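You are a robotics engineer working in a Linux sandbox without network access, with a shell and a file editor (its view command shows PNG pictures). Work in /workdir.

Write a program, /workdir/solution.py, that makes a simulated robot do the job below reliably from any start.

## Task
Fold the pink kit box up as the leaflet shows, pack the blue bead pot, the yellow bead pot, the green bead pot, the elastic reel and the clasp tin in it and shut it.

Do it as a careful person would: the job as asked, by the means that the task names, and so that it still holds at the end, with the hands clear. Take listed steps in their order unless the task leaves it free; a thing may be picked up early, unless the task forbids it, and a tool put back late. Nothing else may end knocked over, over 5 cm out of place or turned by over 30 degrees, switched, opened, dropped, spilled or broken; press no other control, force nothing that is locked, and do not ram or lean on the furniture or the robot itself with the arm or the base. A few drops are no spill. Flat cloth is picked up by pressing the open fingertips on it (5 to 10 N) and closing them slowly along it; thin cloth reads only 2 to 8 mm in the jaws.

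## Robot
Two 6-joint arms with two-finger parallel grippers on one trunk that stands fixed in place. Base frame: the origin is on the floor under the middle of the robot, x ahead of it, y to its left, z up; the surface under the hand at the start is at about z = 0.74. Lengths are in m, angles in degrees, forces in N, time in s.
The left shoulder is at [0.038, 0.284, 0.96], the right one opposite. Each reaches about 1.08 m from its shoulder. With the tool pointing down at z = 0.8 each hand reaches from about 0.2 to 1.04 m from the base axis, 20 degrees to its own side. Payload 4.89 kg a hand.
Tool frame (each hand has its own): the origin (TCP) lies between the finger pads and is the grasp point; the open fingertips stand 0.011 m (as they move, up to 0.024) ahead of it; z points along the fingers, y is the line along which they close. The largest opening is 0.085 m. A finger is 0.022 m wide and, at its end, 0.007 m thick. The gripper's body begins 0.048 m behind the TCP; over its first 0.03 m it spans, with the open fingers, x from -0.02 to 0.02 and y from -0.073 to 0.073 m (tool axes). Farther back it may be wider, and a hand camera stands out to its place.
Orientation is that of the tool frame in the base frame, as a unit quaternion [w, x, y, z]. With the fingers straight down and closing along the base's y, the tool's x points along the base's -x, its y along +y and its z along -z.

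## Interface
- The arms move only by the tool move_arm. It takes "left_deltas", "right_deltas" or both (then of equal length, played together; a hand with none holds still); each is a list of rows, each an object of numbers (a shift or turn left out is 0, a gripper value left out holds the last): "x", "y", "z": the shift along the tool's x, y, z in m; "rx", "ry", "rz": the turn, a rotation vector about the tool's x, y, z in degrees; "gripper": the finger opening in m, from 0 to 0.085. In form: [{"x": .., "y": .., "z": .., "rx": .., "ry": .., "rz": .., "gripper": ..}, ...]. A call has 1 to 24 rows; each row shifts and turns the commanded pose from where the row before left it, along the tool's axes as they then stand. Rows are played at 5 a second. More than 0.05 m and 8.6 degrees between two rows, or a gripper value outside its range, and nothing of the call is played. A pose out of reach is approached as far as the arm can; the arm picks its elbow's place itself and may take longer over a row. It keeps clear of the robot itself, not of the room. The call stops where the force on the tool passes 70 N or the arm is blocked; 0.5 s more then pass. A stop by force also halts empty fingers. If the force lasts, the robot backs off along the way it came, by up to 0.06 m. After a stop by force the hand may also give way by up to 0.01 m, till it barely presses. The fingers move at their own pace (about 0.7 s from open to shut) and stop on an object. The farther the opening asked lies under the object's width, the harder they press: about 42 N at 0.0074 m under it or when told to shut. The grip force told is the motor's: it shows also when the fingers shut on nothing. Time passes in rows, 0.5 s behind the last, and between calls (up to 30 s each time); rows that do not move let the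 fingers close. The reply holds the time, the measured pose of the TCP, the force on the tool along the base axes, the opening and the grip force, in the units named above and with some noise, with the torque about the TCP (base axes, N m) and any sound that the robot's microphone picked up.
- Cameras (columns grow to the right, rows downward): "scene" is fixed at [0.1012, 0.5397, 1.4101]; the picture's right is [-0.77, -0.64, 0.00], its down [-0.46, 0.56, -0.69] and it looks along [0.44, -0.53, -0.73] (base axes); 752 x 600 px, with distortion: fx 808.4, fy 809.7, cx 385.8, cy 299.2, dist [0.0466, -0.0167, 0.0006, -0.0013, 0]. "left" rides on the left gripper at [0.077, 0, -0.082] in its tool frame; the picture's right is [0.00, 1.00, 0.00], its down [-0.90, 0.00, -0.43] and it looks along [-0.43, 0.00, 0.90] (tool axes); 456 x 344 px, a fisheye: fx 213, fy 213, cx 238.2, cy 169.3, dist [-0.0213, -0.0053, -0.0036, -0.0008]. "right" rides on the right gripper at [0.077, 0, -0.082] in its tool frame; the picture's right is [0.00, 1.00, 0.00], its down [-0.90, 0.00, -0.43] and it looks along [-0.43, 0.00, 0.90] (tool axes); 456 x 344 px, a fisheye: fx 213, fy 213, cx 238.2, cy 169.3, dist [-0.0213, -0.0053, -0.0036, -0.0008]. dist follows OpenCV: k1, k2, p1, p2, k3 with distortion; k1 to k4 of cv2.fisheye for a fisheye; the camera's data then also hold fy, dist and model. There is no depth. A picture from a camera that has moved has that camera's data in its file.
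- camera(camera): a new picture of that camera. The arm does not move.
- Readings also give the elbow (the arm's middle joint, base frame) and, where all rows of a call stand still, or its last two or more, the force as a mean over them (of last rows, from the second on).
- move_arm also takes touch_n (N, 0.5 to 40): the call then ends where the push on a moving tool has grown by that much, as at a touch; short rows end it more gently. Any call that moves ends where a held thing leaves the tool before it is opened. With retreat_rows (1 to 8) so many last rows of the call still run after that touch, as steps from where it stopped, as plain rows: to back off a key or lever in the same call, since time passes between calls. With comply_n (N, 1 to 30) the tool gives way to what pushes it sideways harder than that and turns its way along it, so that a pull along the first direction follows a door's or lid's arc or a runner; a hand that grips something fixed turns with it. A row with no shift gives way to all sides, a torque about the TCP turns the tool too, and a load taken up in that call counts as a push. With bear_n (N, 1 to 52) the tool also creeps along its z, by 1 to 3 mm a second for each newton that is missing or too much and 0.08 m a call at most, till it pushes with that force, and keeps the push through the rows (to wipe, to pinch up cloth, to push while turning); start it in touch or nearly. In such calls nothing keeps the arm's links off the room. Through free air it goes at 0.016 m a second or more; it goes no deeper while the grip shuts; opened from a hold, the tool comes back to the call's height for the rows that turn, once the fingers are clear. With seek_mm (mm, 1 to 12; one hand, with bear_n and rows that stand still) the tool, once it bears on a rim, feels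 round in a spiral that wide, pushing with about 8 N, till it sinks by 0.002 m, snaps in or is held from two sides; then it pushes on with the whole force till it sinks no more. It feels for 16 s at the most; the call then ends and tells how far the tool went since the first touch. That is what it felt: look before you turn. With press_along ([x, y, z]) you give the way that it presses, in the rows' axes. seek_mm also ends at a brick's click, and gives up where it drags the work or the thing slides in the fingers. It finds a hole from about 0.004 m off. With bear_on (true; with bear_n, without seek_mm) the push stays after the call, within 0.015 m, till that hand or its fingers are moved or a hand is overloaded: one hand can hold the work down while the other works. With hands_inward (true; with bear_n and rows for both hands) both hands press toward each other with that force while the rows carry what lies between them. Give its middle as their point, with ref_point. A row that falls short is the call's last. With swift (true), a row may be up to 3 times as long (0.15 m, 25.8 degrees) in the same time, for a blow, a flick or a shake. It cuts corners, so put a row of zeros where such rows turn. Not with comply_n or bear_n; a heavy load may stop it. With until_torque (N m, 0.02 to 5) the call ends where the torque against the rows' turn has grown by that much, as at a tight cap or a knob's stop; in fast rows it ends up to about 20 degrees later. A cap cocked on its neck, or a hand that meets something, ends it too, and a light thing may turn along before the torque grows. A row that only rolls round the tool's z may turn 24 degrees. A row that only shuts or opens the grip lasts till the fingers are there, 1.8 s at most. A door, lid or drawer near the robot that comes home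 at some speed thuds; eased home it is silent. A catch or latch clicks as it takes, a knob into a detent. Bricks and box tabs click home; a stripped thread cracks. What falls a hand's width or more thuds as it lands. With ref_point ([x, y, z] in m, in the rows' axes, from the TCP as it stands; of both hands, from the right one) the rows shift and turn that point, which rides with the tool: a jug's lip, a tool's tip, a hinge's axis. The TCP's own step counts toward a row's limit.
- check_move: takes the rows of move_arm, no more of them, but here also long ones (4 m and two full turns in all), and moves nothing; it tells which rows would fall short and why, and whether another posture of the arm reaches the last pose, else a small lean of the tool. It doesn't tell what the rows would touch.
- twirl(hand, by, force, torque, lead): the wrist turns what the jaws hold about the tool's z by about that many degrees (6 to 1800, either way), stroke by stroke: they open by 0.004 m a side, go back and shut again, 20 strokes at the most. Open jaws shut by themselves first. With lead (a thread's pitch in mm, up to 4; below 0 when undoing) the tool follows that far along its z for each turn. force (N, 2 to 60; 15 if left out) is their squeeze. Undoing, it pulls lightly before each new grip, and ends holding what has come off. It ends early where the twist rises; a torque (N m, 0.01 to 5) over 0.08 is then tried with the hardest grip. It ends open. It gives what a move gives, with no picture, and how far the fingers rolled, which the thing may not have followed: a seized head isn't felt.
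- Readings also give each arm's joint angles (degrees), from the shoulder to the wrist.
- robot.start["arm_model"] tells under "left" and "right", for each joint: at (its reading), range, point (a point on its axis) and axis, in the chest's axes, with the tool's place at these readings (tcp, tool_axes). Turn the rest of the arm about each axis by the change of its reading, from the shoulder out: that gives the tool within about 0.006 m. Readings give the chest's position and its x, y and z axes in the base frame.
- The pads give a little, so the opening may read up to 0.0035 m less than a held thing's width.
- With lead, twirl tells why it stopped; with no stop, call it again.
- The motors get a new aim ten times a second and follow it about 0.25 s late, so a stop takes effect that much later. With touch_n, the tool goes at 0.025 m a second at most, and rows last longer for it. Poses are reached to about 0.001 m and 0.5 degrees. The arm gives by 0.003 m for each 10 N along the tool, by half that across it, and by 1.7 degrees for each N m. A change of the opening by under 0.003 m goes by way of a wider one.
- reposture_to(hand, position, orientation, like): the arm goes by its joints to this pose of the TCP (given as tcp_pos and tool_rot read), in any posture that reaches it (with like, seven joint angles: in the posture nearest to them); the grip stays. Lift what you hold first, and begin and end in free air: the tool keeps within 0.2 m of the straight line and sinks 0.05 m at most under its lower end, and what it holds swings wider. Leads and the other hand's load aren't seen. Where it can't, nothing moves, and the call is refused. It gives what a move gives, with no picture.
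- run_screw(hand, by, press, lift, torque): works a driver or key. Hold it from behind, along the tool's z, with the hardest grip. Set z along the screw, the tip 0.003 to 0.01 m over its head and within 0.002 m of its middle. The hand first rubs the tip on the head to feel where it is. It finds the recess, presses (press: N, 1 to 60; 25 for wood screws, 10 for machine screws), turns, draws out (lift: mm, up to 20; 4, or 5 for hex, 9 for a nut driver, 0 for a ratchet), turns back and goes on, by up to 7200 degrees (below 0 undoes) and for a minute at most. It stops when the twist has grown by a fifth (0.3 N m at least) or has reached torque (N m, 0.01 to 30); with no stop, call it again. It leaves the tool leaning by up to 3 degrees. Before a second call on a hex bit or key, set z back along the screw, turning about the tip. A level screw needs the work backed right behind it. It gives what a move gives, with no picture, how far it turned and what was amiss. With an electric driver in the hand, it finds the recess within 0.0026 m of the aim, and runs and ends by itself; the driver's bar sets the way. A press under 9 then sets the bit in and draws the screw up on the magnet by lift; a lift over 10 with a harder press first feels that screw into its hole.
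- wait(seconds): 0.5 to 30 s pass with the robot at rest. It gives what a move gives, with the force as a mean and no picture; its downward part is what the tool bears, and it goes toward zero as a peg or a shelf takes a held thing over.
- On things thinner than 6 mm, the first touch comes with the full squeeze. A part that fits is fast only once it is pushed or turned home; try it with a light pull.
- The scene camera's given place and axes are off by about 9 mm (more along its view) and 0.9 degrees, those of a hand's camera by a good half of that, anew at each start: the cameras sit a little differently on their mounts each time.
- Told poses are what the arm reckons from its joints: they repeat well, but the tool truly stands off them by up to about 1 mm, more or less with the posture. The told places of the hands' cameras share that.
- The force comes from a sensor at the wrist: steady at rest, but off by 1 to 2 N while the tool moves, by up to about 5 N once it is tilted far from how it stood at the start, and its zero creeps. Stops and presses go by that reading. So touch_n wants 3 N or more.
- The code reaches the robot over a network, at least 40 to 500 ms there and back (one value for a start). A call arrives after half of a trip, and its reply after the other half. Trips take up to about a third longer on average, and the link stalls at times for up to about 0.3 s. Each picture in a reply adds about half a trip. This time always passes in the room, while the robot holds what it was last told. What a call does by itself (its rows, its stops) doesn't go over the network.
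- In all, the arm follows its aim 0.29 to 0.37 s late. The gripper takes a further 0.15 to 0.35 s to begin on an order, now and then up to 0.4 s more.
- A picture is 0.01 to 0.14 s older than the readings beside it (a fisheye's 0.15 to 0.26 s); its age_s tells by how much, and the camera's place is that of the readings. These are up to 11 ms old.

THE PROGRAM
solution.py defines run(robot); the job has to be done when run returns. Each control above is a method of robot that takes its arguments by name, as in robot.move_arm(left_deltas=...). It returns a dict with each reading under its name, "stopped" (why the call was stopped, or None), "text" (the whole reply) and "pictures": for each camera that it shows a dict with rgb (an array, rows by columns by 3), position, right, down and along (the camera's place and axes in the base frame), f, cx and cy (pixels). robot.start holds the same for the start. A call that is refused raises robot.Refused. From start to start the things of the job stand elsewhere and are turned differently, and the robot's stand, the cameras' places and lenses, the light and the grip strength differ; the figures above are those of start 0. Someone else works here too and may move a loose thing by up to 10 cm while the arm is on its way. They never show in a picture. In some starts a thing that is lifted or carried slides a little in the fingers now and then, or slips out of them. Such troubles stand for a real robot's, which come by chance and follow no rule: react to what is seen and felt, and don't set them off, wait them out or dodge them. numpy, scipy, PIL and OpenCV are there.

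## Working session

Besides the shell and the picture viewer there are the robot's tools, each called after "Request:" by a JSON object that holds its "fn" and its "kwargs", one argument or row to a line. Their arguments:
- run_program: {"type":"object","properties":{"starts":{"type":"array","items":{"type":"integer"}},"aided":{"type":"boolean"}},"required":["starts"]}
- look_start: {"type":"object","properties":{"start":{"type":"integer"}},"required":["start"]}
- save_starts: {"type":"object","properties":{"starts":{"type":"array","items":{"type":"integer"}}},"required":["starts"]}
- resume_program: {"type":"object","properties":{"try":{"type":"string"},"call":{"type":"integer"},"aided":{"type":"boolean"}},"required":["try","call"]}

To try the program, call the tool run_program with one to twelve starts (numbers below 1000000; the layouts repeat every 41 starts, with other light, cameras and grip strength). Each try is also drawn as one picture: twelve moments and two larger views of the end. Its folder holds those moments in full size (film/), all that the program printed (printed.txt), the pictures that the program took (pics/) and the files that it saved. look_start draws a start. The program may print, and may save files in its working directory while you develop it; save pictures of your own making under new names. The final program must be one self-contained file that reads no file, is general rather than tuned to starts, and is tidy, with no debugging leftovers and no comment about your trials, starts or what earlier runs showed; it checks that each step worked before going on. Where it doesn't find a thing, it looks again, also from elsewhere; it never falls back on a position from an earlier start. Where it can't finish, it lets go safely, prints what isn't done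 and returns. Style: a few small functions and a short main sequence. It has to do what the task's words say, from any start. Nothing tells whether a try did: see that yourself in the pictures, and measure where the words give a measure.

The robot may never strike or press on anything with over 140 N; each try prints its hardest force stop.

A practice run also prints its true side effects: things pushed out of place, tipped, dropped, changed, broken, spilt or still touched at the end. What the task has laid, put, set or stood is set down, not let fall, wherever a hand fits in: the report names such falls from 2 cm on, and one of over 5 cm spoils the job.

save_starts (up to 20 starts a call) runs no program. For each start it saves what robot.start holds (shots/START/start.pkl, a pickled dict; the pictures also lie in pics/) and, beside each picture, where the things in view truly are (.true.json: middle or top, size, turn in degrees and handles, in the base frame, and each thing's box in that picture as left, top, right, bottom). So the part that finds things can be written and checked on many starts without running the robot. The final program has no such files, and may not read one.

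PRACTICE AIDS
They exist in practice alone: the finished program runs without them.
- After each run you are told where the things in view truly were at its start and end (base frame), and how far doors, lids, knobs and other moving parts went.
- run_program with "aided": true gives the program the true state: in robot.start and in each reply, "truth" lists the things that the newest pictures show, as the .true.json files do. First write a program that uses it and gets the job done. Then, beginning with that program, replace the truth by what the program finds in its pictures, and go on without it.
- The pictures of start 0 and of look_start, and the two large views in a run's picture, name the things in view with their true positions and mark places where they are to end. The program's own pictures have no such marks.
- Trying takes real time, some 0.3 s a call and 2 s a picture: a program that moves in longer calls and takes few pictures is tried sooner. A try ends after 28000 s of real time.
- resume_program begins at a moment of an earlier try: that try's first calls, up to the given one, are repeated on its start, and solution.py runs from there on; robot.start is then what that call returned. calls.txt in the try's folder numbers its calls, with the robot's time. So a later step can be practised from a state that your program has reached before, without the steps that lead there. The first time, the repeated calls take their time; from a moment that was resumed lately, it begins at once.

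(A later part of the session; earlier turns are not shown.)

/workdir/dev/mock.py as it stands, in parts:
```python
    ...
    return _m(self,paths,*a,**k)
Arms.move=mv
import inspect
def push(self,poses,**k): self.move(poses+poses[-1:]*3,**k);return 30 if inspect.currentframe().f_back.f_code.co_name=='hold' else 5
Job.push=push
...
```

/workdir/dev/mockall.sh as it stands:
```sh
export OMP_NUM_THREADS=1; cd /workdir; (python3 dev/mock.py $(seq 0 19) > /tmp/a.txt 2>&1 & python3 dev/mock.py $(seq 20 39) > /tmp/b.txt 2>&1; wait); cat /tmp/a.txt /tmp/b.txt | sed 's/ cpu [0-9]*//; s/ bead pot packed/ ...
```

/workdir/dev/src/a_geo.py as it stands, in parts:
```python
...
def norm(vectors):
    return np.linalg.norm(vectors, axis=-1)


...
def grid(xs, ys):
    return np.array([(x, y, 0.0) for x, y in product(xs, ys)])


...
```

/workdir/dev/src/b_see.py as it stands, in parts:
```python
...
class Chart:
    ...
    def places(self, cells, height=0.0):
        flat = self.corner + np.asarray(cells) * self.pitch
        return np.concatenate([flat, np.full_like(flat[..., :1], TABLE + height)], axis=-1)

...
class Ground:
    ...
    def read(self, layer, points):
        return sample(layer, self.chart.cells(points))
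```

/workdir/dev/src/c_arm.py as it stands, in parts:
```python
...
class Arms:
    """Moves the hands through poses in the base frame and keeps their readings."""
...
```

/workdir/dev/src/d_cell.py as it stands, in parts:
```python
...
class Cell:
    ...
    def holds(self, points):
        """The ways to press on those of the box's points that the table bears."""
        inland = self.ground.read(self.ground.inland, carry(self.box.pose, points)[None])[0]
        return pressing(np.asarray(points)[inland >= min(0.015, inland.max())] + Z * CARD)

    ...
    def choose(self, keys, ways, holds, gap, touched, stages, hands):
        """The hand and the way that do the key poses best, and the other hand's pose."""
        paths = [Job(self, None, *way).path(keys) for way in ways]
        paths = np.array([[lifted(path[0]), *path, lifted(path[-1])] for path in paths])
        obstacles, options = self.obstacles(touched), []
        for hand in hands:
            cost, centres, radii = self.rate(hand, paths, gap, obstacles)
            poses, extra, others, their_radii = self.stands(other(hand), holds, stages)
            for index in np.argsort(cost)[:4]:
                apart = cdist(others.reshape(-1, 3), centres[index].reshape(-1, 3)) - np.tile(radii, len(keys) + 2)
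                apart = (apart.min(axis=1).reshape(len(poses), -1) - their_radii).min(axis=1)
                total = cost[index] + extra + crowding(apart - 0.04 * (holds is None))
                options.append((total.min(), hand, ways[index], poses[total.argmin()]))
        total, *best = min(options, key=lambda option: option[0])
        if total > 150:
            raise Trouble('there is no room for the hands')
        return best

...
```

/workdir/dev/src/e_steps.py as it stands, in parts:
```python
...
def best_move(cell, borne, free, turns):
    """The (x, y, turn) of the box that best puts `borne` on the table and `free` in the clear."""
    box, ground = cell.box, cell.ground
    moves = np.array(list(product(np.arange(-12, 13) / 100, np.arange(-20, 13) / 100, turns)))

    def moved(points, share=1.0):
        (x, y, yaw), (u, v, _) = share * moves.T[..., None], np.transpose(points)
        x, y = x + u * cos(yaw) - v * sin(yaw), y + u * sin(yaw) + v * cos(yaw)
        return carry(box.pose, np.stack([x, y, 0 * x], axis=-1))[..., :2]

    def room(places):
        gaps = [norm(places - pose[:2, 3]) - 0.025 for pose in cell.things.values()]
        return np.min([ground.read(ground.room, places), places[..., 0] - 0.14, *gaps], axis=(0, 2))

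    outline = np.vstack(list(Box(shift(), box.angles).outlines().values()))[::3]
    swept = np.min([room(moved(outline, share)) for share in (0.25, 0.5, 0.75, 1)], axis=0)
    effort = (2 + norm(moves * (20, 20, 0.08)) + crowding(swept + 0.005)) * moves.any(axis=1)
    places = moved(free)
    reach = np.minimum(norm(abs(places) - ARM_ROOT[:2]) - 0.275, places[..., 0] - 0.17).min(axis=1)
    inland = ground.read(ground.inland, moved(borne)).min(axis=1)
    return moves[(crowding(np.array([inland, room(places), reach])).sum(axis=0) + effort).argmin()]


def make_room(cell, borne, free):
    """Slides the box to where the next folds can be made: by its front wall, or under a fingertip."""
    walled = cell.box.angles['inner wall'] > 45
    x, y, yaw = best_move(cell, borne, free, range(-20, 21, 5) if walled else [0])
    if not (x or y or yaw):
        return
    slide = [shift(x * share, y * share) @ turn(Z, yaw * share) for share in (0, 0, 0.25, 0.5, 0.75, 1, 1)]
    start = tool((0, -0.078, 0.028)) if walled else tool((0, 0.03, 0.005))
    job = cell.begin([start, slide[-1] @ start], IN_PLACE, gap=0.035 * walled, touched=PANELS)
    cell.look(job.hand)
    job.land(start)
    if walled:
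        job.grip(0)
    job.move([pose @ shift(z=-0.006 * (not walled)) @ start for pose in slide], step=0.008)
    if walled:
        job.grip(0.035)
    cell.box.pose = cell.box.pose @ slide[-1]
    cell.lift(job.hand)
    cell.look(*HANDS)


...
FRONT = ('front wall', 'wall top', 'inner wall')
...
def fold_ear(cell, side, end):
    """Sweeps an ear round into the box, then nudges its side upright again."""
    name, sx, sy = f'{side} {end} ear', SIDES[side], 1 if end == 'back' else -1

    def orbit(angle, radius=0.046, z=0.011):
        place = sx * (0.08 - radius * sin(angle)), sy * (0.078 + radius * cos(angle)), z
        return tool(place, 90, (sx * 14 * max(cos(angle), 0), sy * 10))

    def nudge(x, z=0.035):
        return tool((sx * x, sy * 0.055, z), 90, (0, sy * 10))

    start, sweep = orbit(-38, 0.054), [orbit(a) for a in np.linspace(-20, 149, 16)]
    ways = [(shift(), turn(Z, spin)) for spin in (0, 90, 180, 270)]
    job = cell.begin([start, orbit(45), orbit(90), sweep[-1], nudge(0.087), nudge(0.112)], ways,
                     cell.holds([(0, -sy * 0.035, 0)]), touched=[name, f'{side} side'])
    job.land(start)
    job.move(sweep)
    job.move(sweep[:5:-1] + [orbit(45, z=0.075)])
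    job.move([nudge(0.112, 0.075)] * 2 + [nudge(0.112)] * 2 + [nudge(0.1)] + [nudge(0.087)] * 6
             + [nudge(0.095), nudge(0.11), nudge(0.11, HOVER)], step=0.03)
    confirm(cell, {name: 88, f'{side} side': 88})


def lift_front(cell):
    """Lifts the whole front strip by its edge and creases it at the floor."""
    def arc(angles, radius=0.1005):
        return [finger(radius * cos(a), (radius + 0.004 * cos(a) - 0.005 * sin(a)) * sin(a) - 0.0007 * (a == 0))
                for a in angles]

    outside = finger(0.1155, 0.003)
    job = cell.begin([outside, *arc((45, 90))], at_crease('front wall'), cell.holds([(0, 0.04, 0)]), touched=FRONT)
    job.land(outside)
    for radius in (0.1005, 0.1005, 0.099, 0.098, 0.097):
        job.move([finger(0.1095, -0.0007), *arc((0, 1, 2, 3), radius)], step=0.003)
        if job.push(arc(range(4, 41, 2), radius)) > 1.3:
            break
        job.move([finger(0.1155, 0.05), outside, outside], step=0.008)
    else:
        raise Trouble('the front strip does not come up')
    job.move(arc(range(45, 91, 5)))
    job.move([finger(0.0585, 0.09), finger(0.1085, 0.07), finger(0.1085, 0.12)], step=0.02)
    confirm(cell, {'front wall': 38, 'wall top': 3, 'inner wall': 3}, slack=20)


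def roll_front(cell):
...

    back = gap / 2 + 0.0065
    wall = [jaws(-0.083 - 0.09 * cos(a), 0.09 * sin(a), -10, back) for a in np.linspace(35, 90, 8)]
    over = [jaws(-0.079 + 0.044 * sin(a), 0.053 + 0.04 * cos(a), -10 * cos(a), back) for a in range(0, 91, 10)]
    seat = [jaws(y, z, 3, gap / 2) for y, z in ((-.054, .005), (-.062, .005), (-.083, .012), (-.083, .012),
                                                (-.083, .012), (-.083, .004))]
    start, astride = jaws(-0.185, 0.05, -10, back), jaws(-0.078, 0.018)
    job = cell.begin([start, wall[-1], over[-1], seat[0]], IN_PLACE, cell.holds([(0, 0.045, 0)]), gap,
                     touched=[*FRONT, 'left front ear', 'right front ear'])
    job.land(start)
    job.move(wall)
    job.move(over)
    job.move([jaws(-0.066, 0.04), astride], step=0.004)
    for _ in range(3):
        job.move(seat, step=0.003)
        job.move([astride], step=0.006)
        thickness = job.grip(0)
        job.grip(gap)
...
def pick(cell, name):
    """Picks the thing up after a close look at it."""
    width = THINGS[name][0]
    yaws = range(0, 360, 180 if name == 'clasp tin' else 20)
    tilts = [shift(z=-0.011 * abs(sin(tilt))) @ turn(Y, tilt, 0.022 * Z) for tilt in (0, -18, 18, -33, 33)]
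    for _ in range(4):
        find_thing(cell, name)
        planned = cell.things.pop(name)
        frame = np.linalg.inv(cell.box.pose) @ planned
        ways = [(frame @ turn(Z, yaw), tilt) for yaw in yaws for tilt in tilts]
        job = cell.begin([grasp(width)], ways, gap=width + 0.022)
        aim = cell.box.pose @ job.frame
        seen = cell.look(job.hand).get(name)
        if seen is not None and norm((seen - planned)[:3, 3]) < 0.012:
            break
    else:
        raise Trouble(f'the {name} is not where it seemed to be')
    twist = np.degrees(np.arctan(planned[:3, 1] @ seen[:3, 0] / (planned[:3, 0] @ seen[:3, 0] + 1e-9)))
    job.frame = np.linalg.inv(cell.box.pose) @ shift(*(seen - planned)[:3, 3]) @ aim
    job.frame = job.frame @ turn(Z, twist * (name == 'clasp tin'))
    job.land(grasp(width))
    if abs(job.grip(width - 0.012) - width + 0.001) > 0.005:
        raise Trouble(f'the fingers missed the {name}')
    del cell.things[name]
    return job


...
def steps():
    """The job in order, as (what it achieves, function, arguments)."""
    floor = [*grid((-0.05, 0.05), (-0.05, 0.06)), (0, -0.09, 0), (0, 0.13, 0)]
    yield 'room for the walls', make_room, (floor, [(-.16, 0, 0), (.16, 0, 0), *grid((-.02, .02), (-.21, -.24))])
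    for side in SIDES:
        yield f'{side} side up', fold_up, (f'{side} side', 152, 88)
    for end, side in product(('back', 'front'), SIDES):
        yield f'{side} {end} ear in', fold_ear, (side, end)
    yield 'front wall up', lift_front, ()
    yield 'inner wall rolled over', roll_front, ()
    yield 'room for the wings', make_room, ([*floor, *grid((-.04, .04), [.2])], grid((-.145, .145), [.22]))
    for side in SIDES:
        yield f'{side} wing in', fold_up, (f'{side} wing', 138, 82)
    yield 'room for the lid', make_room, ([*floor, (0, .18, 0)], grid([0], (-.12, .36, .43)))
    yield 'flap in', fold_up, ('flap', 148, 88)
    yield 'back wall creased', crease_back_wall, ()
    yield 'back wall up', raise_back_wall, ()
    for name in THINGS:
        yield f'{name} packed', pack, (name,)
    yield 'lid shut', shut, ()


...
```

```bash
cd /workdir; sed -i 's/gap=0.035 \* walled, touched=PANELS/gap=0.035 * walled, touched=FRONT/; s/^FRONT = .*/FRONT = ('"'front wall', 'wall top', 'inner wall', 'left front ear', 'right front ear'"')/' dev/src/e_steps.py; python3 - <<'EOF'
p='/workdir/dev/src/e_steps.py';s=open(p).read()
s=s.replace(""", gap,
                     touched=[*FRONT, 'left front ear', 'right front ear'])""",", gap, FRONT)")
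s=s.replace("cell.holds([(0, 0.04, 0)]), touched=FRONT)","cell.holds([(0, 0.045, 0)]), touched=FRONT)")
open(p,'w').write(s)
EOF
bash dev/mockall.sh
```

```text
0 TL yaw 146 x 0.41 t 70  [room for the walls FAIL 1] [Rside up FAIL 2] [Lside up FAIL 4] [Rback ear in FAIL 13] [Lback ear in FAIL 2] [Rfront ear in FAIL 10] [Lfront ear in FAIL 2] [front wall up FAIL 11] [inner wall rolled over FAIL 36] [room for the wings FAIL 1] [Rwing in FAIL 9677] [Lwing in FAIL 2] [room for the lid FAIL 1] [flap in FAIL 16] [back wall creased FAIL 4] [back wall up FAIL 25305] [blue FAIL 0] [yellow FAIL 1] [green FAIL 0] [elastic reel packed FAIL 1] [clasp tin packed FAIL 0] [lid shut FAIL 25305]
1 TL yaw -180 x 0.34 t 100  [room for the walls FAIL 1] [Rside up FAIL 18] [Lside up FAIL 3] [Rback ear in FAIL 20] [Lback ear in FAIL 2] [Rfront ear in FAIL 27] [Lfront ear in FAIL 2] [front wall up FAIL 2] [inner wall rolled over FAIL 2] [room for the wings FAIL 1] [Rwing in FAIL 7] [Lwing in FAIL 3] [room for the lid FAIL 1] [flap in FAIL 3] [back wall creased FAIL 2] [back wall up FAIL 20] [blue FAIL 0] [yellow FAIL 0] [green FAIL 1] [elastic reel packed FAIL 1] [clasp tin packed FAIL 1] [lid shut FAIL 21]
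2 TL yaw 166 x 0.34 t 59  [room for the walls FAIL 1] [Rside up FAIL 13] [Lside up FAIL 3] [Rback ear in FAIL 299] [Lback ear in FAIL 2] [Rfront ear in FAIL 5563] [Lfront ear in FAIL 3] [front wall up FAIL 14] [inner wall rolled over FAIL 35] [room for the wings FAIL 1] [Rwing in FAIL 25358] [Lwing in FAIL 2] [room for the lid FAIL 1] [flap in FAIL 3] [back wall creased FAIL 2] [back wall up FAIL 25303] [blue FAIL 1] [yellow FAIL 1] [green FAIL 0] [elastic reel packed FAIL 0] [clasp tin packed FAIL 1] [lid shut FAIL 25304]
3  yaw 126 x 0.57 t 58  [Rside up FAIL 2] [Lside up FAIL 2] [Rback ear in FAIL 2] [Lback ear in FAIL 1] [Rfront ear in FAIL 2] [Lfront ear in FAIL 2] [front wall up FAIL 1] [inner wall rolled over FAIL 2] [Rwing in FAIL 2] [Lwing in FAIL 2] [room for the lid FAIL 1] [flap in FAIL 2] [back wall creased FAIL 2] [back wall up FAIL 17868] [blue FAIL 1] [yellow FAIL 1] [green FAIL 1] [elastic reel packed FAIL 1] [clasp tin packed FAIL 0] [lid shut FAIL 17868]
4 L yaw 111 x 0.62 t 62  [Rside up FAIL 2] [Lside up FAIL 2] [Rback ear in FAIL 2] [Lback ear in FAIL 2] [Rfront ear in FAIL 2] [Lfront ear in FAIL 4] [front wall up FAIL 2] [inner wall rolled over FAIL 2] [Rwing in FAIL 2] [Lwing in FAIL 2] [flap in FAIL 2] [back wall creased FAIL 2] [back wall up FAIL 412] [blue FAIL 1] [yellow FAIL 1] [green FAIL 1] [elastic reel packed FAIL 1] [clasp tin packed FAIL 1] [lid shut FAIL 807]
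5 TL yaw -178 x 0.33 t 93  [room for the walls FAIL 0] [Rside up FAIL 106] [Lside up FAIL 2] [Rback ear in FAIL 30] [Lback ear in FAIL 2] [Rfront ear in FAIL 53] [Lfront ear in FAIL 2] [front wall up FAIL 2] [inner wall rolled over FAIL 2] [room for the wings FAIL 1] [Rwing in FAIL 10] [Lwing in FAIL 2] [room for the lid FAIL 1] [flap in FAIL 3] [back wall creased FAIL 2] [back wall up FAIL 7] [blue FAIL 1] [yellow FAIL 1] [green FAIL 1] [elastic reel packed FAIL 0] [clasp tin packed FAIL 1] [lid shut FAIL 8]
6 L yaw 115 x 0.57 t 67  [room for the walls FAIL 1] [Rside up FAIL 2] [Lside up FAIL 3] [Rback ear in FAIL 2] [Lback ear in FAIL 2] [Rfront ear in FAIL 2] [Lfront ear in FAIL 2] [front wall up FAIL 2] [inner wall rolled over FAIL 2] [Rwing in FAIL 2] [Lwing in FAIL 2] [room for the lid FAIL 1] [flap in FAIL 2] [back wall creased FAIL 2] [back wall up FAIL 2010] [blue FAIL 1] [yellow FAIL 1] [green FAIL 1] [elastic reel packed FAIL 1] [clasp tin packed FAIL 0] [lid shut FAIL 2011]
7 TL yaw 170 x 0.42 t 76  [room for the walls FAIL 0] [Rside up FAIL 2] [Lside up FAIL 8] [Rback ear in FAIL 6] [Lback ear in FAIL 2] [Rfront ear in FAIL 2] [Lfront ear in FAIL 2] [front wall up FAIL 2] [inner wall rolled over FAIL 8] [room for the wings FAIL 1] [Rwing in FAIL 2] [Lwing in FAIL 5] [flap in FAIL 2] [back wall creased FAIL 1] [back wall up FAIL 13] [blue FAIL 0] [yellow FAIL 1] [green FAIL 0] [elastic reel packed FAIL 1] [clasp tin packed FAIL 1] [lid shut FAIL 13]
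8 L yaw 139 x 0.59 t 66  [room for the walls FAIL 0] [Rside up FAIL 2] [Lside up FAIL 6] [Rback ear in FAIL 2] [Lback ear in FAIL 1] [Rfront ear in FAIL 2] [Lfront ear in FAIL 2] [front wall up FAIL 1] [inner wall rolled over FAIL 2] [Rwing in FAIL 2] [Lwing in FAIL 2] [flap in FAIL 2] [back wall creased FAIL 2] [back wall up FAIL 73] [blue FAIL 0] [yellow FAIL 1] [green FAIL 1] [elastic reel packed FAIL 1] [clasp tin packed FAIL 1] [lid shut FAIL 73]
9 TL yaw 167 x 0.39 t 73  [Rside up FAIL 2] [Lside up FAIL 2] [Rback ear in FAIL 5] [Lback ear in FAIL 2] [Rfront ear in FAIL 56] [Lfront ear in FAIL 2] [front wall up FAIL 2] [inner wall rolled over FAIL 2] [Rwing in FAIL 5] [Lwing in FAIL 2] [room for the lid FAIL 1] [flap in FAIL 8] [back wall creased FAIL 19] [back wall up FAIL 25303] [blue FAIL 1] [yellow FAIL 0] [green FAIL 0] [elastic reel packed FAIL 0] [clasp tin packed FAIL 0] [lid shut FAIL 25303]
10 L yaw 123 x 0.66 t 65  [room for the walls FAIL 1] [Rside up FAIL 2] [Lside up FAIL 7] [Rback ear in FAIL 2] [Lback ear in FAIL 2] [Rfront ear in FAIL 2] [Lfront ear in FAIL 783] [front wall up FAIL 2] [inner wall rolled over FAIL 2] [Rwing in FAIL 2] [Lwing in FAIL 2] [flap in FAIL 2] [back wall creased FAIL 2] [back wall up FAIL 2] [blue FAIL 1] [yellow FAIL 1] [green FAIL 1] [elastic reel packed FAIL 0] [clasp tin packed FAIL 1] [lid shut FAIL 2]
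11  yaw 149 x 0.48 t 61  [Rside up FAIL 1] [Lside up FAIL 2] [Rback ear in FAIL 2] [Lback ear in FAIL 2] [Rfront ear in FAIL 2] [Lfront ear in FAIL 4] [front wall up FAIL 1] [inner wall rolled over FAIL 2] [Rwing in FAIL 2] [Lwing in FAIL 2] [room for the lid FAIL 1] [flap in FAIL 15] [back wall creased FAIL 10468] [back wall up FAIL 25303] [blue FAIL 0] [yellow FAIL 1] [green FAIL 1] [elastic reel packed FAIL 1] [clasp tin packed FAIL 0] [lid shut FAIL 25304]
12 TL yaw 174 x 0.41 t 72  [room for the walls FAIL 1] [Rside up FAIL 2] [Lside up FAIL 2] [Rback ear in FAIL 3] [Lback ear in FAIL 2] [Rfront ear in FAIL 50] [Lfront ear in FAIL 2] [front wall up FAIL 124] [inner wall rolled over FAIL 29] [room for the wings FAIL 0] [Rwing in FAIL 2] [Lwing in FAIL 3] [flap in FAIL 2] [back wall creased FAIL 1] [back wall up FAIL 2] [blue FAIL 1] [yellow FAIL 1] [green FAIL 0] [elastic reel packed FAIL 0] [clasp tin packed FAIL 1] [lid shut FAIL 3]
13 TL yaw 171 x 0.34 t 73  [Rside up FAIL 38] [Lside up FAIL 2] [Rback ear in FAIL 131] [Lback ear in FAIL 3] [Rfront ear in FAIL 83] [Lfront ear in FAIL 2] [front wall up FAIL 2] [inner wall rolled over FAIL 4] [room for the wings FAIL 1] [Rwing in FAIL 2692] [Lwing in FAIL 2] [room for the lid FAIL 1] [flap in FAIL 18] [back wall creased FAIL 5522] [back wall up FAIL 25303] [blue FAIL 1] [yellow FAIL 0] [green FAIL 1] [elastic reel packed FAIL 1] [clasp tin packed FAIL 1] [lid shut FAIL 25304]
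14 TL yaw 152 x 0.45 t 69  [room for the walls FAIL 1] [Rside up FAIL 2] [Lside up FAIL 2] [Rback ear in FAIL 3] [Lback ear in FAIL 2] [Rfront ear in FAIL 3] [Lfront ear in FAIL 15] [front wall up FAIL 4] [inner wall rolled over FAIL 13] [Rwing in FAIL 3] [Lwing in FAIL 2] [room for the lid FAIL 1] [flap in FAIL 6] [back wall creased FAIL 84] [back wall up FAIL 25303] [blue FAIL 1] [yellow FAIL 1] [green FAIL 1] [elastic reel packed FAIL 0] [clasp tin packed FAIL 0] [lid shut FAIL 25303]
15 TL yaw -170 x 0.41 t 68  [room for the walls FAIL 1] [Rside up FAIL 2] [Lside up FAIL 3] [Rback ear in FAIL 2] [Lback ear in FAIL 2] [Rfront ear in FAIL 225] [Lfront ear in FAIL 2] [front wall up FAIL 20] [inner wall rolled over FAIL 32] [room for the wings FAIL 1] [Rwing in FAIL 2] [Lwing in FAIL 6] [flap in FAIL 2] [back wall creased FAIL 1] [back wall up FAIL 2] [blue FAIL 1] [yellow FAIL 1] [green FAIL 1] [elastic reel packed FAIL 0] [clasp tin packed FAIL 0] [lid shut FAIL 3]
16  yaw 127 x 0.64 t 62  [Rside up FAIL 2] [Lside up FAIL 2] [Rback ear in FAIL 2] [Lback ear in FAIL 2] [Rfront ear in FAIL 2] [Lfront ear in FAIL 2] [front wall up FAIL 1] [inner wall rolled over FAIL 2] [Rwing in FAIL 1] [Lwing in FAIL 2] [flap in FAIL 1] [back wall creased FAIL 2] [back wall up FAIL 2] [blue FAIL 1] [yellow FAIL 2] [green FAIL 1] [elastic reel packed FAIL 0] [clasp tin packed FAIL 0] [lid shut FAIL 2]
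17 TL yaw -175 x 0.40 t 71  [Rside up FAIL 2] [Lside up FAIL 2] [Rback ear in FAIL 4] [Lback ear in FAIL 2] [Rfront ear in FAIL 35] [Lfront ear in FAIL 2] [front wall up FAIL 2] [inner wall rolled over FAIL 4] [room for the wings FAIL 0] [Rwing in FAIL 2] [Lwing in FAIL 4] [flap in FAIL 2] [back wall creased FAIL 1] [back wall up FAIL 2] [blue FAIL 1] [yellow FAIL 1] [green FAIL 1] [elastic reel packed FAIL 1] [clasp tin packed FAIL 0] [lid shut FAIL 3]
18 TL yaw -173 x 0.34 t 90  [room for the walls FAIL 0] [Rside up FAIL 17] [Lside up FAIL 4] [Rback ear in FAIL 22] [Lback ear in FAIL 2] [Rfront ear in FAIL 41] [Lfront ear in FAIL 2] [front wall up FAIL 2] [inner wall rolled over FAIL 4] [room for the wings FAIL 1] [Rwing in FAIL 4] [Lwing in FAIL 6] [flap in FAIL 2] [back wall creased FAIL 1] [back wall up FAIL 2] [blue FAIL 1] [yellow FAIL 0] [green FAIL 1] [elastic reel packed FAIL 0] [clasp tin packed FAIL 1] [lid shut FAIL 3]
19 T yaw -158 x 0.40 t 85  [room for the walls FAIL 1] [Rside up FAIL 2] [Lside up FAIL 2] [Rback ear in FAIL 2] [Lback ear in FAIL 2] [Rfront ear in FAIL 6] [Lfront ear in FAIL 2] [front wall up FAIL 2] [inner wall rolled over FAIL 10] [Rwing in FAIL 2] [Lwing in FAIL 2] [flap in FAIL 2] [back wall creased FAIL 1] [back wall up FAIL 2] [blue FAIL 1] [yellow FAIL 0] [green FAIL 1] [elastic reel packed FAIL 1] [clasp tin packed FAIL 1] [lid shut FAIL 3]
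20 TL yaw 157 x 0.37 t 58  [Rside up FAIL 1] [Lside up FAIL 2] [Rback ear in FAIL 322] [Lback ear in FAIL 2] [Rfront ear in FAIL 2] [Lfront ear in FAIL 2] [front wall up FAIL 2] [inner wall rolled over FAIL 2] [room for the wings FAIL 1] [Rwing in FAIL 25303] [Lwing in FAIL 3] [room for the lid FAIL 1] [flap in FAIL 144] [back wall creased FAIL 25302] [back wall up FAIL 25303] [blue FAIL 0] [yellow FAIL 1] [green FAIL 0] [elastic reel packed FAIL 1] [clasp tin packed FAIL 1] [lid shut FAIL 25304]
21 TL yaw 156 x 0.42 t 65  [room for the walls FAIL 1] [Rside up FAIL 3] [Lside up FAIL 3] [Rback ear in FAIL 8] [Lback ear in FAIL 2] [Rfront ear in FAIL 143] [Lfront ear in FAIL 10] [front wall up FAIL 42] [inner wall rolled over FAIL 38] [Rwing in FAIL 14] [Lwing in FAIL 2] [flap in FAIL 2] [back wall creased FAIL 1] [back wall up FAIL 229] [blue FAIL 0] [yellow FAIL 1] [green FAIL 0] [elastic reel packed FAIL 0] [clasp tin packed FAIL 1] [lid shut FAIL 229]
22 TL yaw -178 x 0.37 t 96  [Rside up FAIL 4] [Lside up FAIL 2] [Rback ear in FAIL 15] [Lback ear in FAIL 2] [Rfront ear in FAIL 17] [Lfront ear in FAIL 2] [front wall up FAIL 2] [inner wall rolled over FAIL 2] [room for the wings FAIL 0] [Rwing in FAIL 4] [Lwing in FAIL 2] [flap in FAIL 3] [back wall creased FAIL 1] [back wall up FAIL 2] [blue FAIL 1] [yellow FAIL 1] [green FAIL 1] [elastic reel packed FAIL 0] [clasp tin packed FAIL 0] [lid shut FAIL 3]
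23 T yaw -165 x 0.46 t 68  [room for the walls FAIL 0] [Rside up FAIL 2] [Lside up FAIL 10] [Rback ear in FAIL 5] [Lback ear in FAIL 2] [Rfront ear in FAIL 2] [Lfront ear in FAIL 2] [front wall up FAIL 1] [inner wall rolled over FAIL 2] [room for the wings FAIL 0] [Rwing in FAIL 2] [Lwing in FAIL 3] [flap in FAIL 2] [back wall creased FAIL 1] [back wall up FAIL 2] [blue FAIL 0] [yellow FAIL 1] [green FAIL 0] [elastic reel packed FAIL 0] [clasp tin packed FAIL 0] [lid shut FAIL 3]
24  yaw 142 x 0.72 t 61  [Rside up FAIL 1] [Lside up FAIL 10] [Rback ear in FAIL 2] [Lback ear in FAIL 2] [Rfront ear in FAIL 2] [Lfront ear in FAIL 25305] [front wall up FAIL 2] [inner wall rolled over FAIL 2] [Rwing in FAIL 1] [Lwing in FAIL 2] [flap in FAIL 2] [back wall creased FAIL 2] [back wall up FAIL 2] [blue FAIL 1] [yellow FAIL 2] [green FAIL 1] [elastic reel packed FAIL 1] [clasp tin packed FAIL 1] [lid shut FAIL 2]
25 TL yaw -169 x 0.44 t 66  [room for the walls FAIL 0] [Rside up FAIL 2] [Lside up FAIL 7] [Rback ear in FAIL 27] [Lback ear in FAIL 2] [Rfront ear in FAIL 3] [Lfront ear in FAIL 2] [front wall up FAIL 2] [inner wall rolled over FAIL 2] [Rwing in FAIL 2] [Lwing in FAIL 2] [flap in FAIL 2] [back wall creased FAIL 1] [back wall up FAIL 2] [blue FAIL 0] [yellow FAIL 1] [green FAIL 1] [elastic reel packed FAIL 0] [clasp tin packed FAIL 0] [lid shut FAIL 3]
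26 L yaw 134 x 0.60 t 63  [Rside up FAIL 1] [Lside up FAIL 2] [Rback ear in FAIL 2] [Lback ear in FAIL 2] [Rfront ear in FAIL 2] [Lfront ear in FAIL 2] [front wall up FAIL 2] [inner wall rolled over FAIL 2] [Rwing in FAIL 2] [Lwing in FAIL 2] [flap in FAIL 2] [back wall creased FAIL 2] [back wall up FAIL 53] [blue FAIL 1] [yellow FAIL 1] [green FAIL 1] [elastic reel packed FAIL 1] [clasp tin packed FAIL 2] [lid shut FAIL 53]
27 TL yaw 178 x 0.37 t 98  [Rside up FAIL 3] [Lside up FAIL 2] [Rback ear in FAIL 10] [Lback ear in FAIL 2] [Rfront ear in FAIL 18] [Lfront ear in FAIL 2] [front wall up FAIL 2] [inner wall rolled over FAIL 2] [room for the wings FAIL 1] [Rwing in FAIL 4] [Lwing in FAIL 2] [flap in FAIL 3] [back wall creased FAIL 1] [back wall up FAIL 4] [blue FAIL 1] [yellow FAIL 0] [green FAIL 1] [elastic reel packed FAIL 1] [clasp tin packed FAIL 0] [lid shut FAIL 5]
28 TL yaw 172 x 0.36 t 90  [Rside up FAIL 4] [Lside up FAIL 2] [Rback ear in FAIL 19] [Lback ear in FAIL 2] [Rfront ear in FAIL 14] [Lfront ear in FAIL 2] [front wall up FAIL 2] [inner wall rolled over FAIL 2] [room for the wings FAIL 1] [Rwing in FAIL 15] [Lwing in FAIL 2] [room for the lid FAIL 1] [flap in FAIL 139] [back wall creased FAIL 969] [back wall up FAIL 25303] [blue FAIL 0] [yellow FAIL 1] [green FAIL 1] [elastic reel packed FAIL 1] [clasp tin packed FAIL 1] [lid shut FAIL 25304]
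29 TL yaw 178 x 0.40 t 67  [room for the walls FAIL 1] [Rside up FAIL 2] [Lside up FAIL 3] [Rback ear in FAIL 4] [Lback ear in FAIL 2] [Rfront ear in FAIL 180] [Lfront ear in FAIL 2] [front wall up FAIL 57] [inner wall rolled over FAIL 34] [Rwing in FAIL 2] [Lwing in FAIL 2] [flap in FAIL 2] [back wall creased FAIL 1] [back wall up FAIL 2] [blue FAIL 1] [yellow FAIL 2] [green FAIL 1] [elastic reel packed FAIL 0] [clasp tin packed FAIL 0] [lid shut FAIL 3]
30 T yaw 169 x 0.43 t 64  [room for the walls FAIL 0] [Rside up FAIL 2] [Lside up FAIL 7] [Rback ear in FAIL 3] [Lback ear in FAIL 1] [Rfront ear in FAIL 12] [Lfront ear in FAIL 2] [front wall up FAIL 3] [inner wall rolled over FAIL 16] [Rwing in FAIL 2] [Lwing in FAIL 2] [flap in FAIL 2] [back wall creased FAIL 1] [back wall up FAIL 41] [blue FAIL 1] [yellow FAIL 0] [green FAIL 1] [elastic reel packed FAIL 1] [clasp tin packed FAIL 0] [lid shut FAIL 41]
31 T yaw 166 x 0.43 t 63  [room for the walls FAIL 0] [Rside up FAIL 2] [Lside up FAIL 2] [Rback ear in FAIL 3] [Lback ear in FAIL 2] [Rfront ear in FAIL 36] [Lfront ear in FAIL 2] [front wall up FAIL 14] [inner wall rolled over FAIL 35] [Rwing in FAIL 2] [Lwing in FAIL 2] [room for the lid FAIL 0] [flap in FAIL 2] [back wall creased FAIL 1] [back wall up FAIL 2677] [blue FAIL 1] [yellow FAIL 1] [green FAIL 0] [elastic reel packed FAIL 0] [clasp tin packed FAIL 0] [lid shut FAIL 2677]
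32 TL yaw -179 x 0.42 t 68  [room for the walls FAIL 0] [Rside up FAIL 2] [Lside up FAIL 3] [Rback ear in FAIL 3] [Lback ear in FAIL 2] [Rfront ear in FAIL 4] [Lfront ear in FAIL 2] [front wall up FAIL 2] [inner wall rolled over FAIL 2] [Rwing in FAIL 2] [Lwing in FAIL 2] [flap in FAIL 2] [back wall creased FAIL 1] [back wall up FAIL 2] [blue FAIL 0] [yellow FAIL 0] [green FAIL 1] [elastic reel packed FAIL 0] [clasp tin packed FAIL 0] [lid shut FAIL 3]
33 T yaw 178 x 0.39 t 79  [room for the walls FAIL 1] [Rside up FAIL 3] [Lside up FAIL 3] [Rback ear in FAIL 5] [Lback ear in FAIL 2] [Rfront ear in FAIL 47] [Lfront ear in FAIL 2] [front wall up FAIL 55] [inner wall rolled over FAIL 34] [room for the wings FAIL 1] [Rwing in FAIL 2] [Lwing in FAIL 9] [flap in FAIL 2] [back wall creased FAIL 1] [back wall up FAIL 2] [blue FAIL 0] [yellow FAIL 1] [green FAIL 0] [elastic reel packed FAIL 0] [clasp tin packed FAIL 1] [lid shut FAIL 3]
34 T yaw -174 x 0.33 t 70  [room for the walls FAIL 1] [Rside up FAIL 87] [Lside up FAIL 2] [Rback ear in FAIL 9] [Lback ear in FAIL 2] [Rfront ear in FAIL 2359] [Lfront ear in FAIL 2] [front wall up FAIL 1780] [inner wall rolled over FAIL 1174] [Rwing in FAIL 4] [Lwing in FAIL 2] [flap in FAIL 2] [back wall creased FAIL 1] [back wall up FAIL 2] [blue FAIL 1] [yellow FAIL 0] [green FAIL 1] [elastic reel packed FAIL 0] [clasp tin packed FAIL 0] [lid shut FAIL 3]
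35 L yaw 133 x 0.62 t 62  [Rside up FAIL 1] [Lside up FAIL 2] [Rback ear in FAIL 2] [Lback ear in FAIL 2] [Rfront ear in FAIL 2] [Lfront ear in FAIL 2] [front wall up FAIL 1] [inner wall rolled over FAIL 2] [Rwing in FAIL 2] [Lwing in FAIL 3] [flap in FAIL 2] [back wall creased FAIL 2] [back wall up FAIL 2] [blue FAIL 1] [yellow FAIL 1] [green FAIL 1] [elastic reel packed FAIL 1] [clasp tin packed FAIL 1] [lid shut FAIL 2]
36 TL yaw -167 x 0.36 t 65  [room for the walls FAIL 1] [Rside up FAIL 3] [Lside up FAIL 3] [Rback ear in FAIL 4] [Lback ear in FAIL 2] [Rfront ear in FAIL 1441] [Lfront ear in FAIL 2] [front wall up FAIL 197] [inner wall rolled over FAIL 1064] [room for the wings FAIL 1] [Rwing in FAIL 2] [Lwing in FAIL 19] [flap in FAIL 2] [back wall creased FAIL 1] [back wall up FAIL 2] [blue FAIL 1] [yellow FAIL 1] [green FAIL 1] [elastic reel packed FAIL 1] [clasp tin packed FAIL 0] [lid shut FAIL 3]
37 T yaw -11 x 0.50 t 68  [room for the walls FAIL 0] [Rside up FAIL 8] [Lside up FAIL 2] [Rback ear in FAIL 12] [Lback ear in FAIL 2] [Rfront ear in FAIL 2] [Lfront ear in FAIL 4] [front wall up FAIL 2] [inner wall rolled over FAIL 2] [Rwing in FAIL 2] [Lwing in FAIL 2] [room for the lid FAIL 0] [flap in FAIL 3] [back wall creased FAIL 1] [back wall up FAIL 3] [blue FAIL 0] [yellow FAIL 1] [green FAIL 1] [elastic reel packed FAIL 1] [clasp tin packed FAIL 0] [lid shut FAIL 20]
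38 TL yaw 171 x 0.32 t 58  [room for the walls FAIL 0] [Rside up FAIL 1880] [Lside up FAIL 3] [Rback ear in FAIL 4404] [Lback ear in FAIL 2] [Rfront ear in FAIL 98] [Lfront ear in FAIL 3] [front wall up FAIL 2] [inner wall rolled over FAIL 2] [room for the wings FAIL 1] [Rwing in FAIL 25511] [Lwing in FAIL 2] [room for the lid FAIL 1] [flap in FAIL 171] [back wall creased FAIL 25302] [back wall up FAIL 25303] [blue FAIL 1] [yellow FAIL 0] [green FAIL 0] [elastic reel packed FAIL 0] [clasp tin packed FAIL 1] [lid shut FAIL 25304]
39 L yaw 114 x 0.60 t 56  [Rside up FAIL 2] [Lside up FAIL 3] [Rback ear in FAIL 2] [Lback ear in FAIL 2] [Rfront ear in FAIL 2] [Lfront ear in FAIL 4] [front wall up FAIL 2] [inner wall rolled over FAIL 2] [Rwing in FAIL 2] [Lwing in FAIL 2] [flap in FAIL 2] [back wall creased FAIL 2] [back wall up FAIL 1077] [blue FAIL 1] [yellow FAIL 1] [green FAIL 0] [elastic reel packed FAIL 0] [clasp tin packed FAIL 0] [lid shut FAIL 1077]
```

```bash
cd /workdir; python3 - <<'EOF'
p='/workdir/dev/mock.py';s=open(p).read()
s=s.replace("Arms.move=mv\n","Arms.move=mv\nArms.pose=lambda self,h,_p=Arms.pose:self.aim[h] if hasattr(self,'aim') else _p(self,h)\n")
s=s.replace(">25)",">40)")
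open(p,'w').write(s)
EOF
sed -i "s/s\/left \/L\/g'/s\/left \/L\/g; s\/ t [0-9]*\/\/; s\/ \\\\[lid shut FAIL [0-9]*\\\\]\/\/; s\/inner wall rolled over\/roll\/; s\/back wall \/bw\/g; s\/ ear in\/ear\/g' | cut -c1-260/" dev/mockall.sh; bash dev/mockall.sh | grep '\[' | head -30
```

```text
0 TL yaw 146 x 0.41  mv(-1,6,0) [Rbackear FAIL 188] mv(-5,-2,0) [Rwing in sp5] mv(6,-8,20)
1 TL yaw -180 x 0.34  mv(-1,9,0) [Rbackear FAIL 164] mv(-2,-14,-5) mv(0,0,5)
2 TL yaw 166 x 0.34  mv(-2,5,0) [Rbackear c95 ob-8 sp2] [Rfrontear FAIL 1377] mv(-3,2,5) mv(1,0,10)
3  yaw 126 x 0.57  mv(1,-3,-5) [bwup FAIL 2107]
4 L yaw 111 x 0.62  [bwup FAIL 428]
5 TL yaw -178 x 0.33  mv(-2,0,0) [Rbackear hh-1] [Rfrontear hh-1] mv(-3,-5,-10) mv(-1,-1,5) [clasp tin packed c109]
6 L yaw 115 x 0.57  mv(3,2,-0) mv(-2,-3,5) [bwup FAIL 10252]
7 TL yaw 170 x 0.42  mv(2,3,0) [Rbackear ob-10] mv(-1,-5,-5) mv(-3,-1,5)
9 TL yaw 167 x 0.39  [Rfrontear c58 sp1] mv(-1,0,10)
12 TL yaw 174 x 0.41  mv(1,9,-0) [Rbackear hh1] mv(-1,-3,-0)
13 TL yaw 171 x 0.34  [Rside up ob3 sp5] [Rbackear c134 ob-10 sp1] [Rfrontear c135 hh-15] mv(-6,0,-10) [Rwing in sp4] mv(3,3,20)
14 TL yaw 152 x 0.45  mv(3,6,-0) [Rbackear ob3] mv(-4,-3,5) mv(-3,-1,10)
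15 TL yaw -170 x 0.41  mv(2,5,-0) [Rfrontear hh-10]
16  yaw 127 x 0.64  [yellow c84]
17 TL yaw -175 x 0.40  [Rfrontear hh-10] mv(1,-0,-5)
18 TL yaw -173 x 0.34  mv(0,3,0) [Rbackear c59 hh-7] [Rfrontear ob-2] mv(-3,-10,-10) mv(0,0,5)
20 TL yaw 157 x 0.37  [Rbackear FAIL 328] mv(-5,-9,-15) mv(-4,3,20) [clasp tin packed sp-6]
21 TL yaw 156 x 0.42  mv(0,11,-0) [Rbackear c109 ob1 sp-1] [Rfrontear FAIL 25302] mv(-5,0,-0) mv(4,-5,15)
22 TL yaw -178 x 0.37  [Rbackear hh-1] [Rfrontear hh-1] mv(-4,-4,-5)
23 T yaw -165 x 0.46  mv(4,0,-0) [Rbackear FAIL 2013] mv(-3,3,-0)
24  yaw 142 x 0.72  [Lfrontear FAIL 25306] [yellow FAIL 10150]
25 TL yaw -169 x 0.44  mv(3,-2,0) [Rbackear FAIL 170] mv(-4,1,0)
26 L yaw 134 x 0.60  [bwup c68 sp1]
27 TL yaw 178 x 0.37  [Rbackear hh3] [Rfrontear hh-3] mv(-2,-2,-0)
28 TL yaw 172 x 0.36  [Rbackear hh-1] [Rfrontear ob-6] mv(-3,-7,-5) mv(-2,-1,5)
29 TL yaw 178 x 0.40  mv(3,7,-0) [Rfrontear c49 hh-12]
32 TL yaw -179 x 0.42  mv(2,2,-0) [Rbackear ob6] [Rfrontear ob1] mv(-2,-2,-0)
33 T yaw 178 x 0.39  mv(3,7,-0) [Rbackear hh-4] [Rfrontear hh-4] mv(-2,-3,-5) mv(-1,-0,5)
34 T yaw -174 x 0.33  mv(-1,11,0) [Rbackear hh-1] [Rfrontear hh0] mv(-2,-4,-5)
35 L yaw 133 x 0.62  [clasp tin packed c55 sp2 roll170] [lid shut sp2 roll170]
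```

```bash
cd /workdir; python3 - <<'EOF'
p='/workdir/dev/src/e_steps.py';s=open(p).read()
s=s.replace('''    reach = np.minimum(norm(abs(places) - ARM_ROOT[:2]) - 0.275, places[..., 0] - 0.17).min(axis=1)
''','''    away = norm(abs(places) - ARM_ROOT[:2])
    reach = np.min([away - 0.28, 0.84 - away, places[..., 0] - 0.195], axis=(0, 2))
''')
s=s.replace("make_room, (floor, [(-.16, 0, 0), (.16, 0, 0), *grid((-.02, .02), (-.21, -.24))])","make_room, (floor, [*grid((-.155, .155), [0]), *grid((-.135, .135), (-.14, .14))])")
s=s.replace("'room for the walls'","'room for the sides'")
s=s.replace("    yield 'front wall up'","    yield 'room for the front', make_room, (floor, grid((-.02, .02), (-.21, -.24)))\n    yield 'front wall up'")
s=s.replace("for spin in (0, 90, 180, 270)]","for spin in range(0, 360, 30)]")
s=s.replace("cell.holds([(0, -sy * 0.035, 0)])","cell.holds(grid((-0.025, 0, 0.025), [-sy * 0.035]))")
s=s.replace("for tilt in (0, -18, 18, -33, 33)]","for tilt in (0, -20, 20, -38, 38)]")
open(p,'w').write(s)
p='/workdir/dev/src/d_cell.py';s=open(p).read()
s=s.replace("np.argsort(cost)[:4]","np.argsort(cost)[:6]")
open(p,'w').write(s)
EOF
bash dev/mockall.sh | grep '\[' | head -30
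```

```text
0 TL yaw 146 x 0.41  mv(-2,4,0) [Rbackear ob-3] mv(-3,-9,-10) mv(-0,-1,20) [bwup c106 sp-1]
1 TL yaw -180 x 0.34  mv(-2,-2,0) [Rbackear c49 ob-15] [Rfrontear hh-6] mv(-3,-3,-5)
2 TL yaw 166 x 0.34  mv(-4,7,0) [Rfrontear FAIL 1035] mv(3,-4,20)
3  yaw 126 x 0.57  mv(-0,-4,-5) [bwup FAIL 452]
4 L yaw 111 x 0.62  mv(4,3,0) mv(-1,-3,10) [bwup FAIL 337]
5 TL yaw -178 x 0.33  mv(-3,1,0) [Rbackear FAIL 215] [Rfrontear hh-2] mv(-4,-5,-10) mv(0,0,5) [clasp tin packed c41]
6 L yaw 115 x 0.57  mv(3,1,-0) mv(-1,-4,10) [bwup FAIL 392]
7 TL yaw 170 x 0.42  mv(3,2,0) [Rbackear hh0] mv(-3,-4,-5) mv(-2,-1,5)
8 L yaw 139 x 0.59  [bwup c88 sp0]
9 TL yaw 167 x 0.39  [Rfrontear c57 sp1] mv(-3,-1,-0) mv(-1,-1,5)
10 L yaw 123 x 0.66  mv(6,3,0) [bwup c88 ob-14]
12 TL yaw 174 x 0.41  mv(1,10,-0) [Rbackear c44 ob-13] mv(-2,-4,-0)
13 TL yaw 171 x 0.34  mv(-2,4,0) [Rbackear c40 ob-14] [Rfrontear hh-1] mv(7,-19,20) mv(0,8,-5)
14 TL yaw 152 x 0.45  mv(2,5,-0) [Rbackear ob5] mv(-4,-2,5) mv(-2,-1,10)
15 TL yaw -170 x 0.41  mv(5,8,-0) [Rbackear ob4] [Rfrontear hh-3]
16  yaw 127 x 0.64  [yellow c134]
17 TL yaw -175 x 0.40  mv(2,5,0) [Rbackear ob-2] [Rfrontear hh-3]
18 TL yaw -173 x 0.34  mv(-1,3,0) [Rbackear FAIL 584] [Rfrontear hh-3] mv(-3,-9,-10)
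20 TL yaw 157 x 0.37  mv(-3,-3,-0) [Rbackear hh-2] mv(2,8,-0) mv(-5,-15,-15) mv(-4,6,20) [clasp tin packed sp-6]
21 TL yaw 156 x 0.42  mv(-2,8,-0) [Rbackear ob1] [Rfrontear FAIL 310] mv(1,-10,5)
22 TL yaw -178 x 0.37  [Rbackear c47 ob-7 sp4] [Rfrontear hh-1] mv(-4,-4,-5)
23 T yaw -165 x 0.46  mv(2,-5,-0) [Rbackear c49 sp2] mv(0,-2,5)
24  yaw 142 x 0.72  mv(12,4,-0) [yellow FAIL 15281]
25 TL yaw -169 x 0.44  mv(2,-3,0) [Rbackear c119 sp-2] mv(-1,-6,5)
26 L yaw 134 x 0.60  [bwup c68 sp1]
27 TL yaw 178 x 0.37  [Rbackear c46 ob-13] [Rfrontear hh-3] mv(-2,-3,-0)
28 TL yaw 172 x 0.36  [Rbackear FAIL 174] [Rfrontear ob-6] mv(-5,-6,-5) mv(-2,0,5)
29 TL yaw 178 x 0.40  mv(1,11,-0) [Rbackear ob-7] [Rfrontear hh-1] mv(-3,0,-10) mv(-1,0,5)
30 T yaw 169 x 0.43  mv(3,3,-0) [Rfrontear c97 hh-11] mv(-2,-1,-0) mv(-1,0,5)
31 T yaw 166 x 0.43  [Rfrontear sp4] mv(-1,5,0) [room for the front c52] mv(-2,0,5)
```

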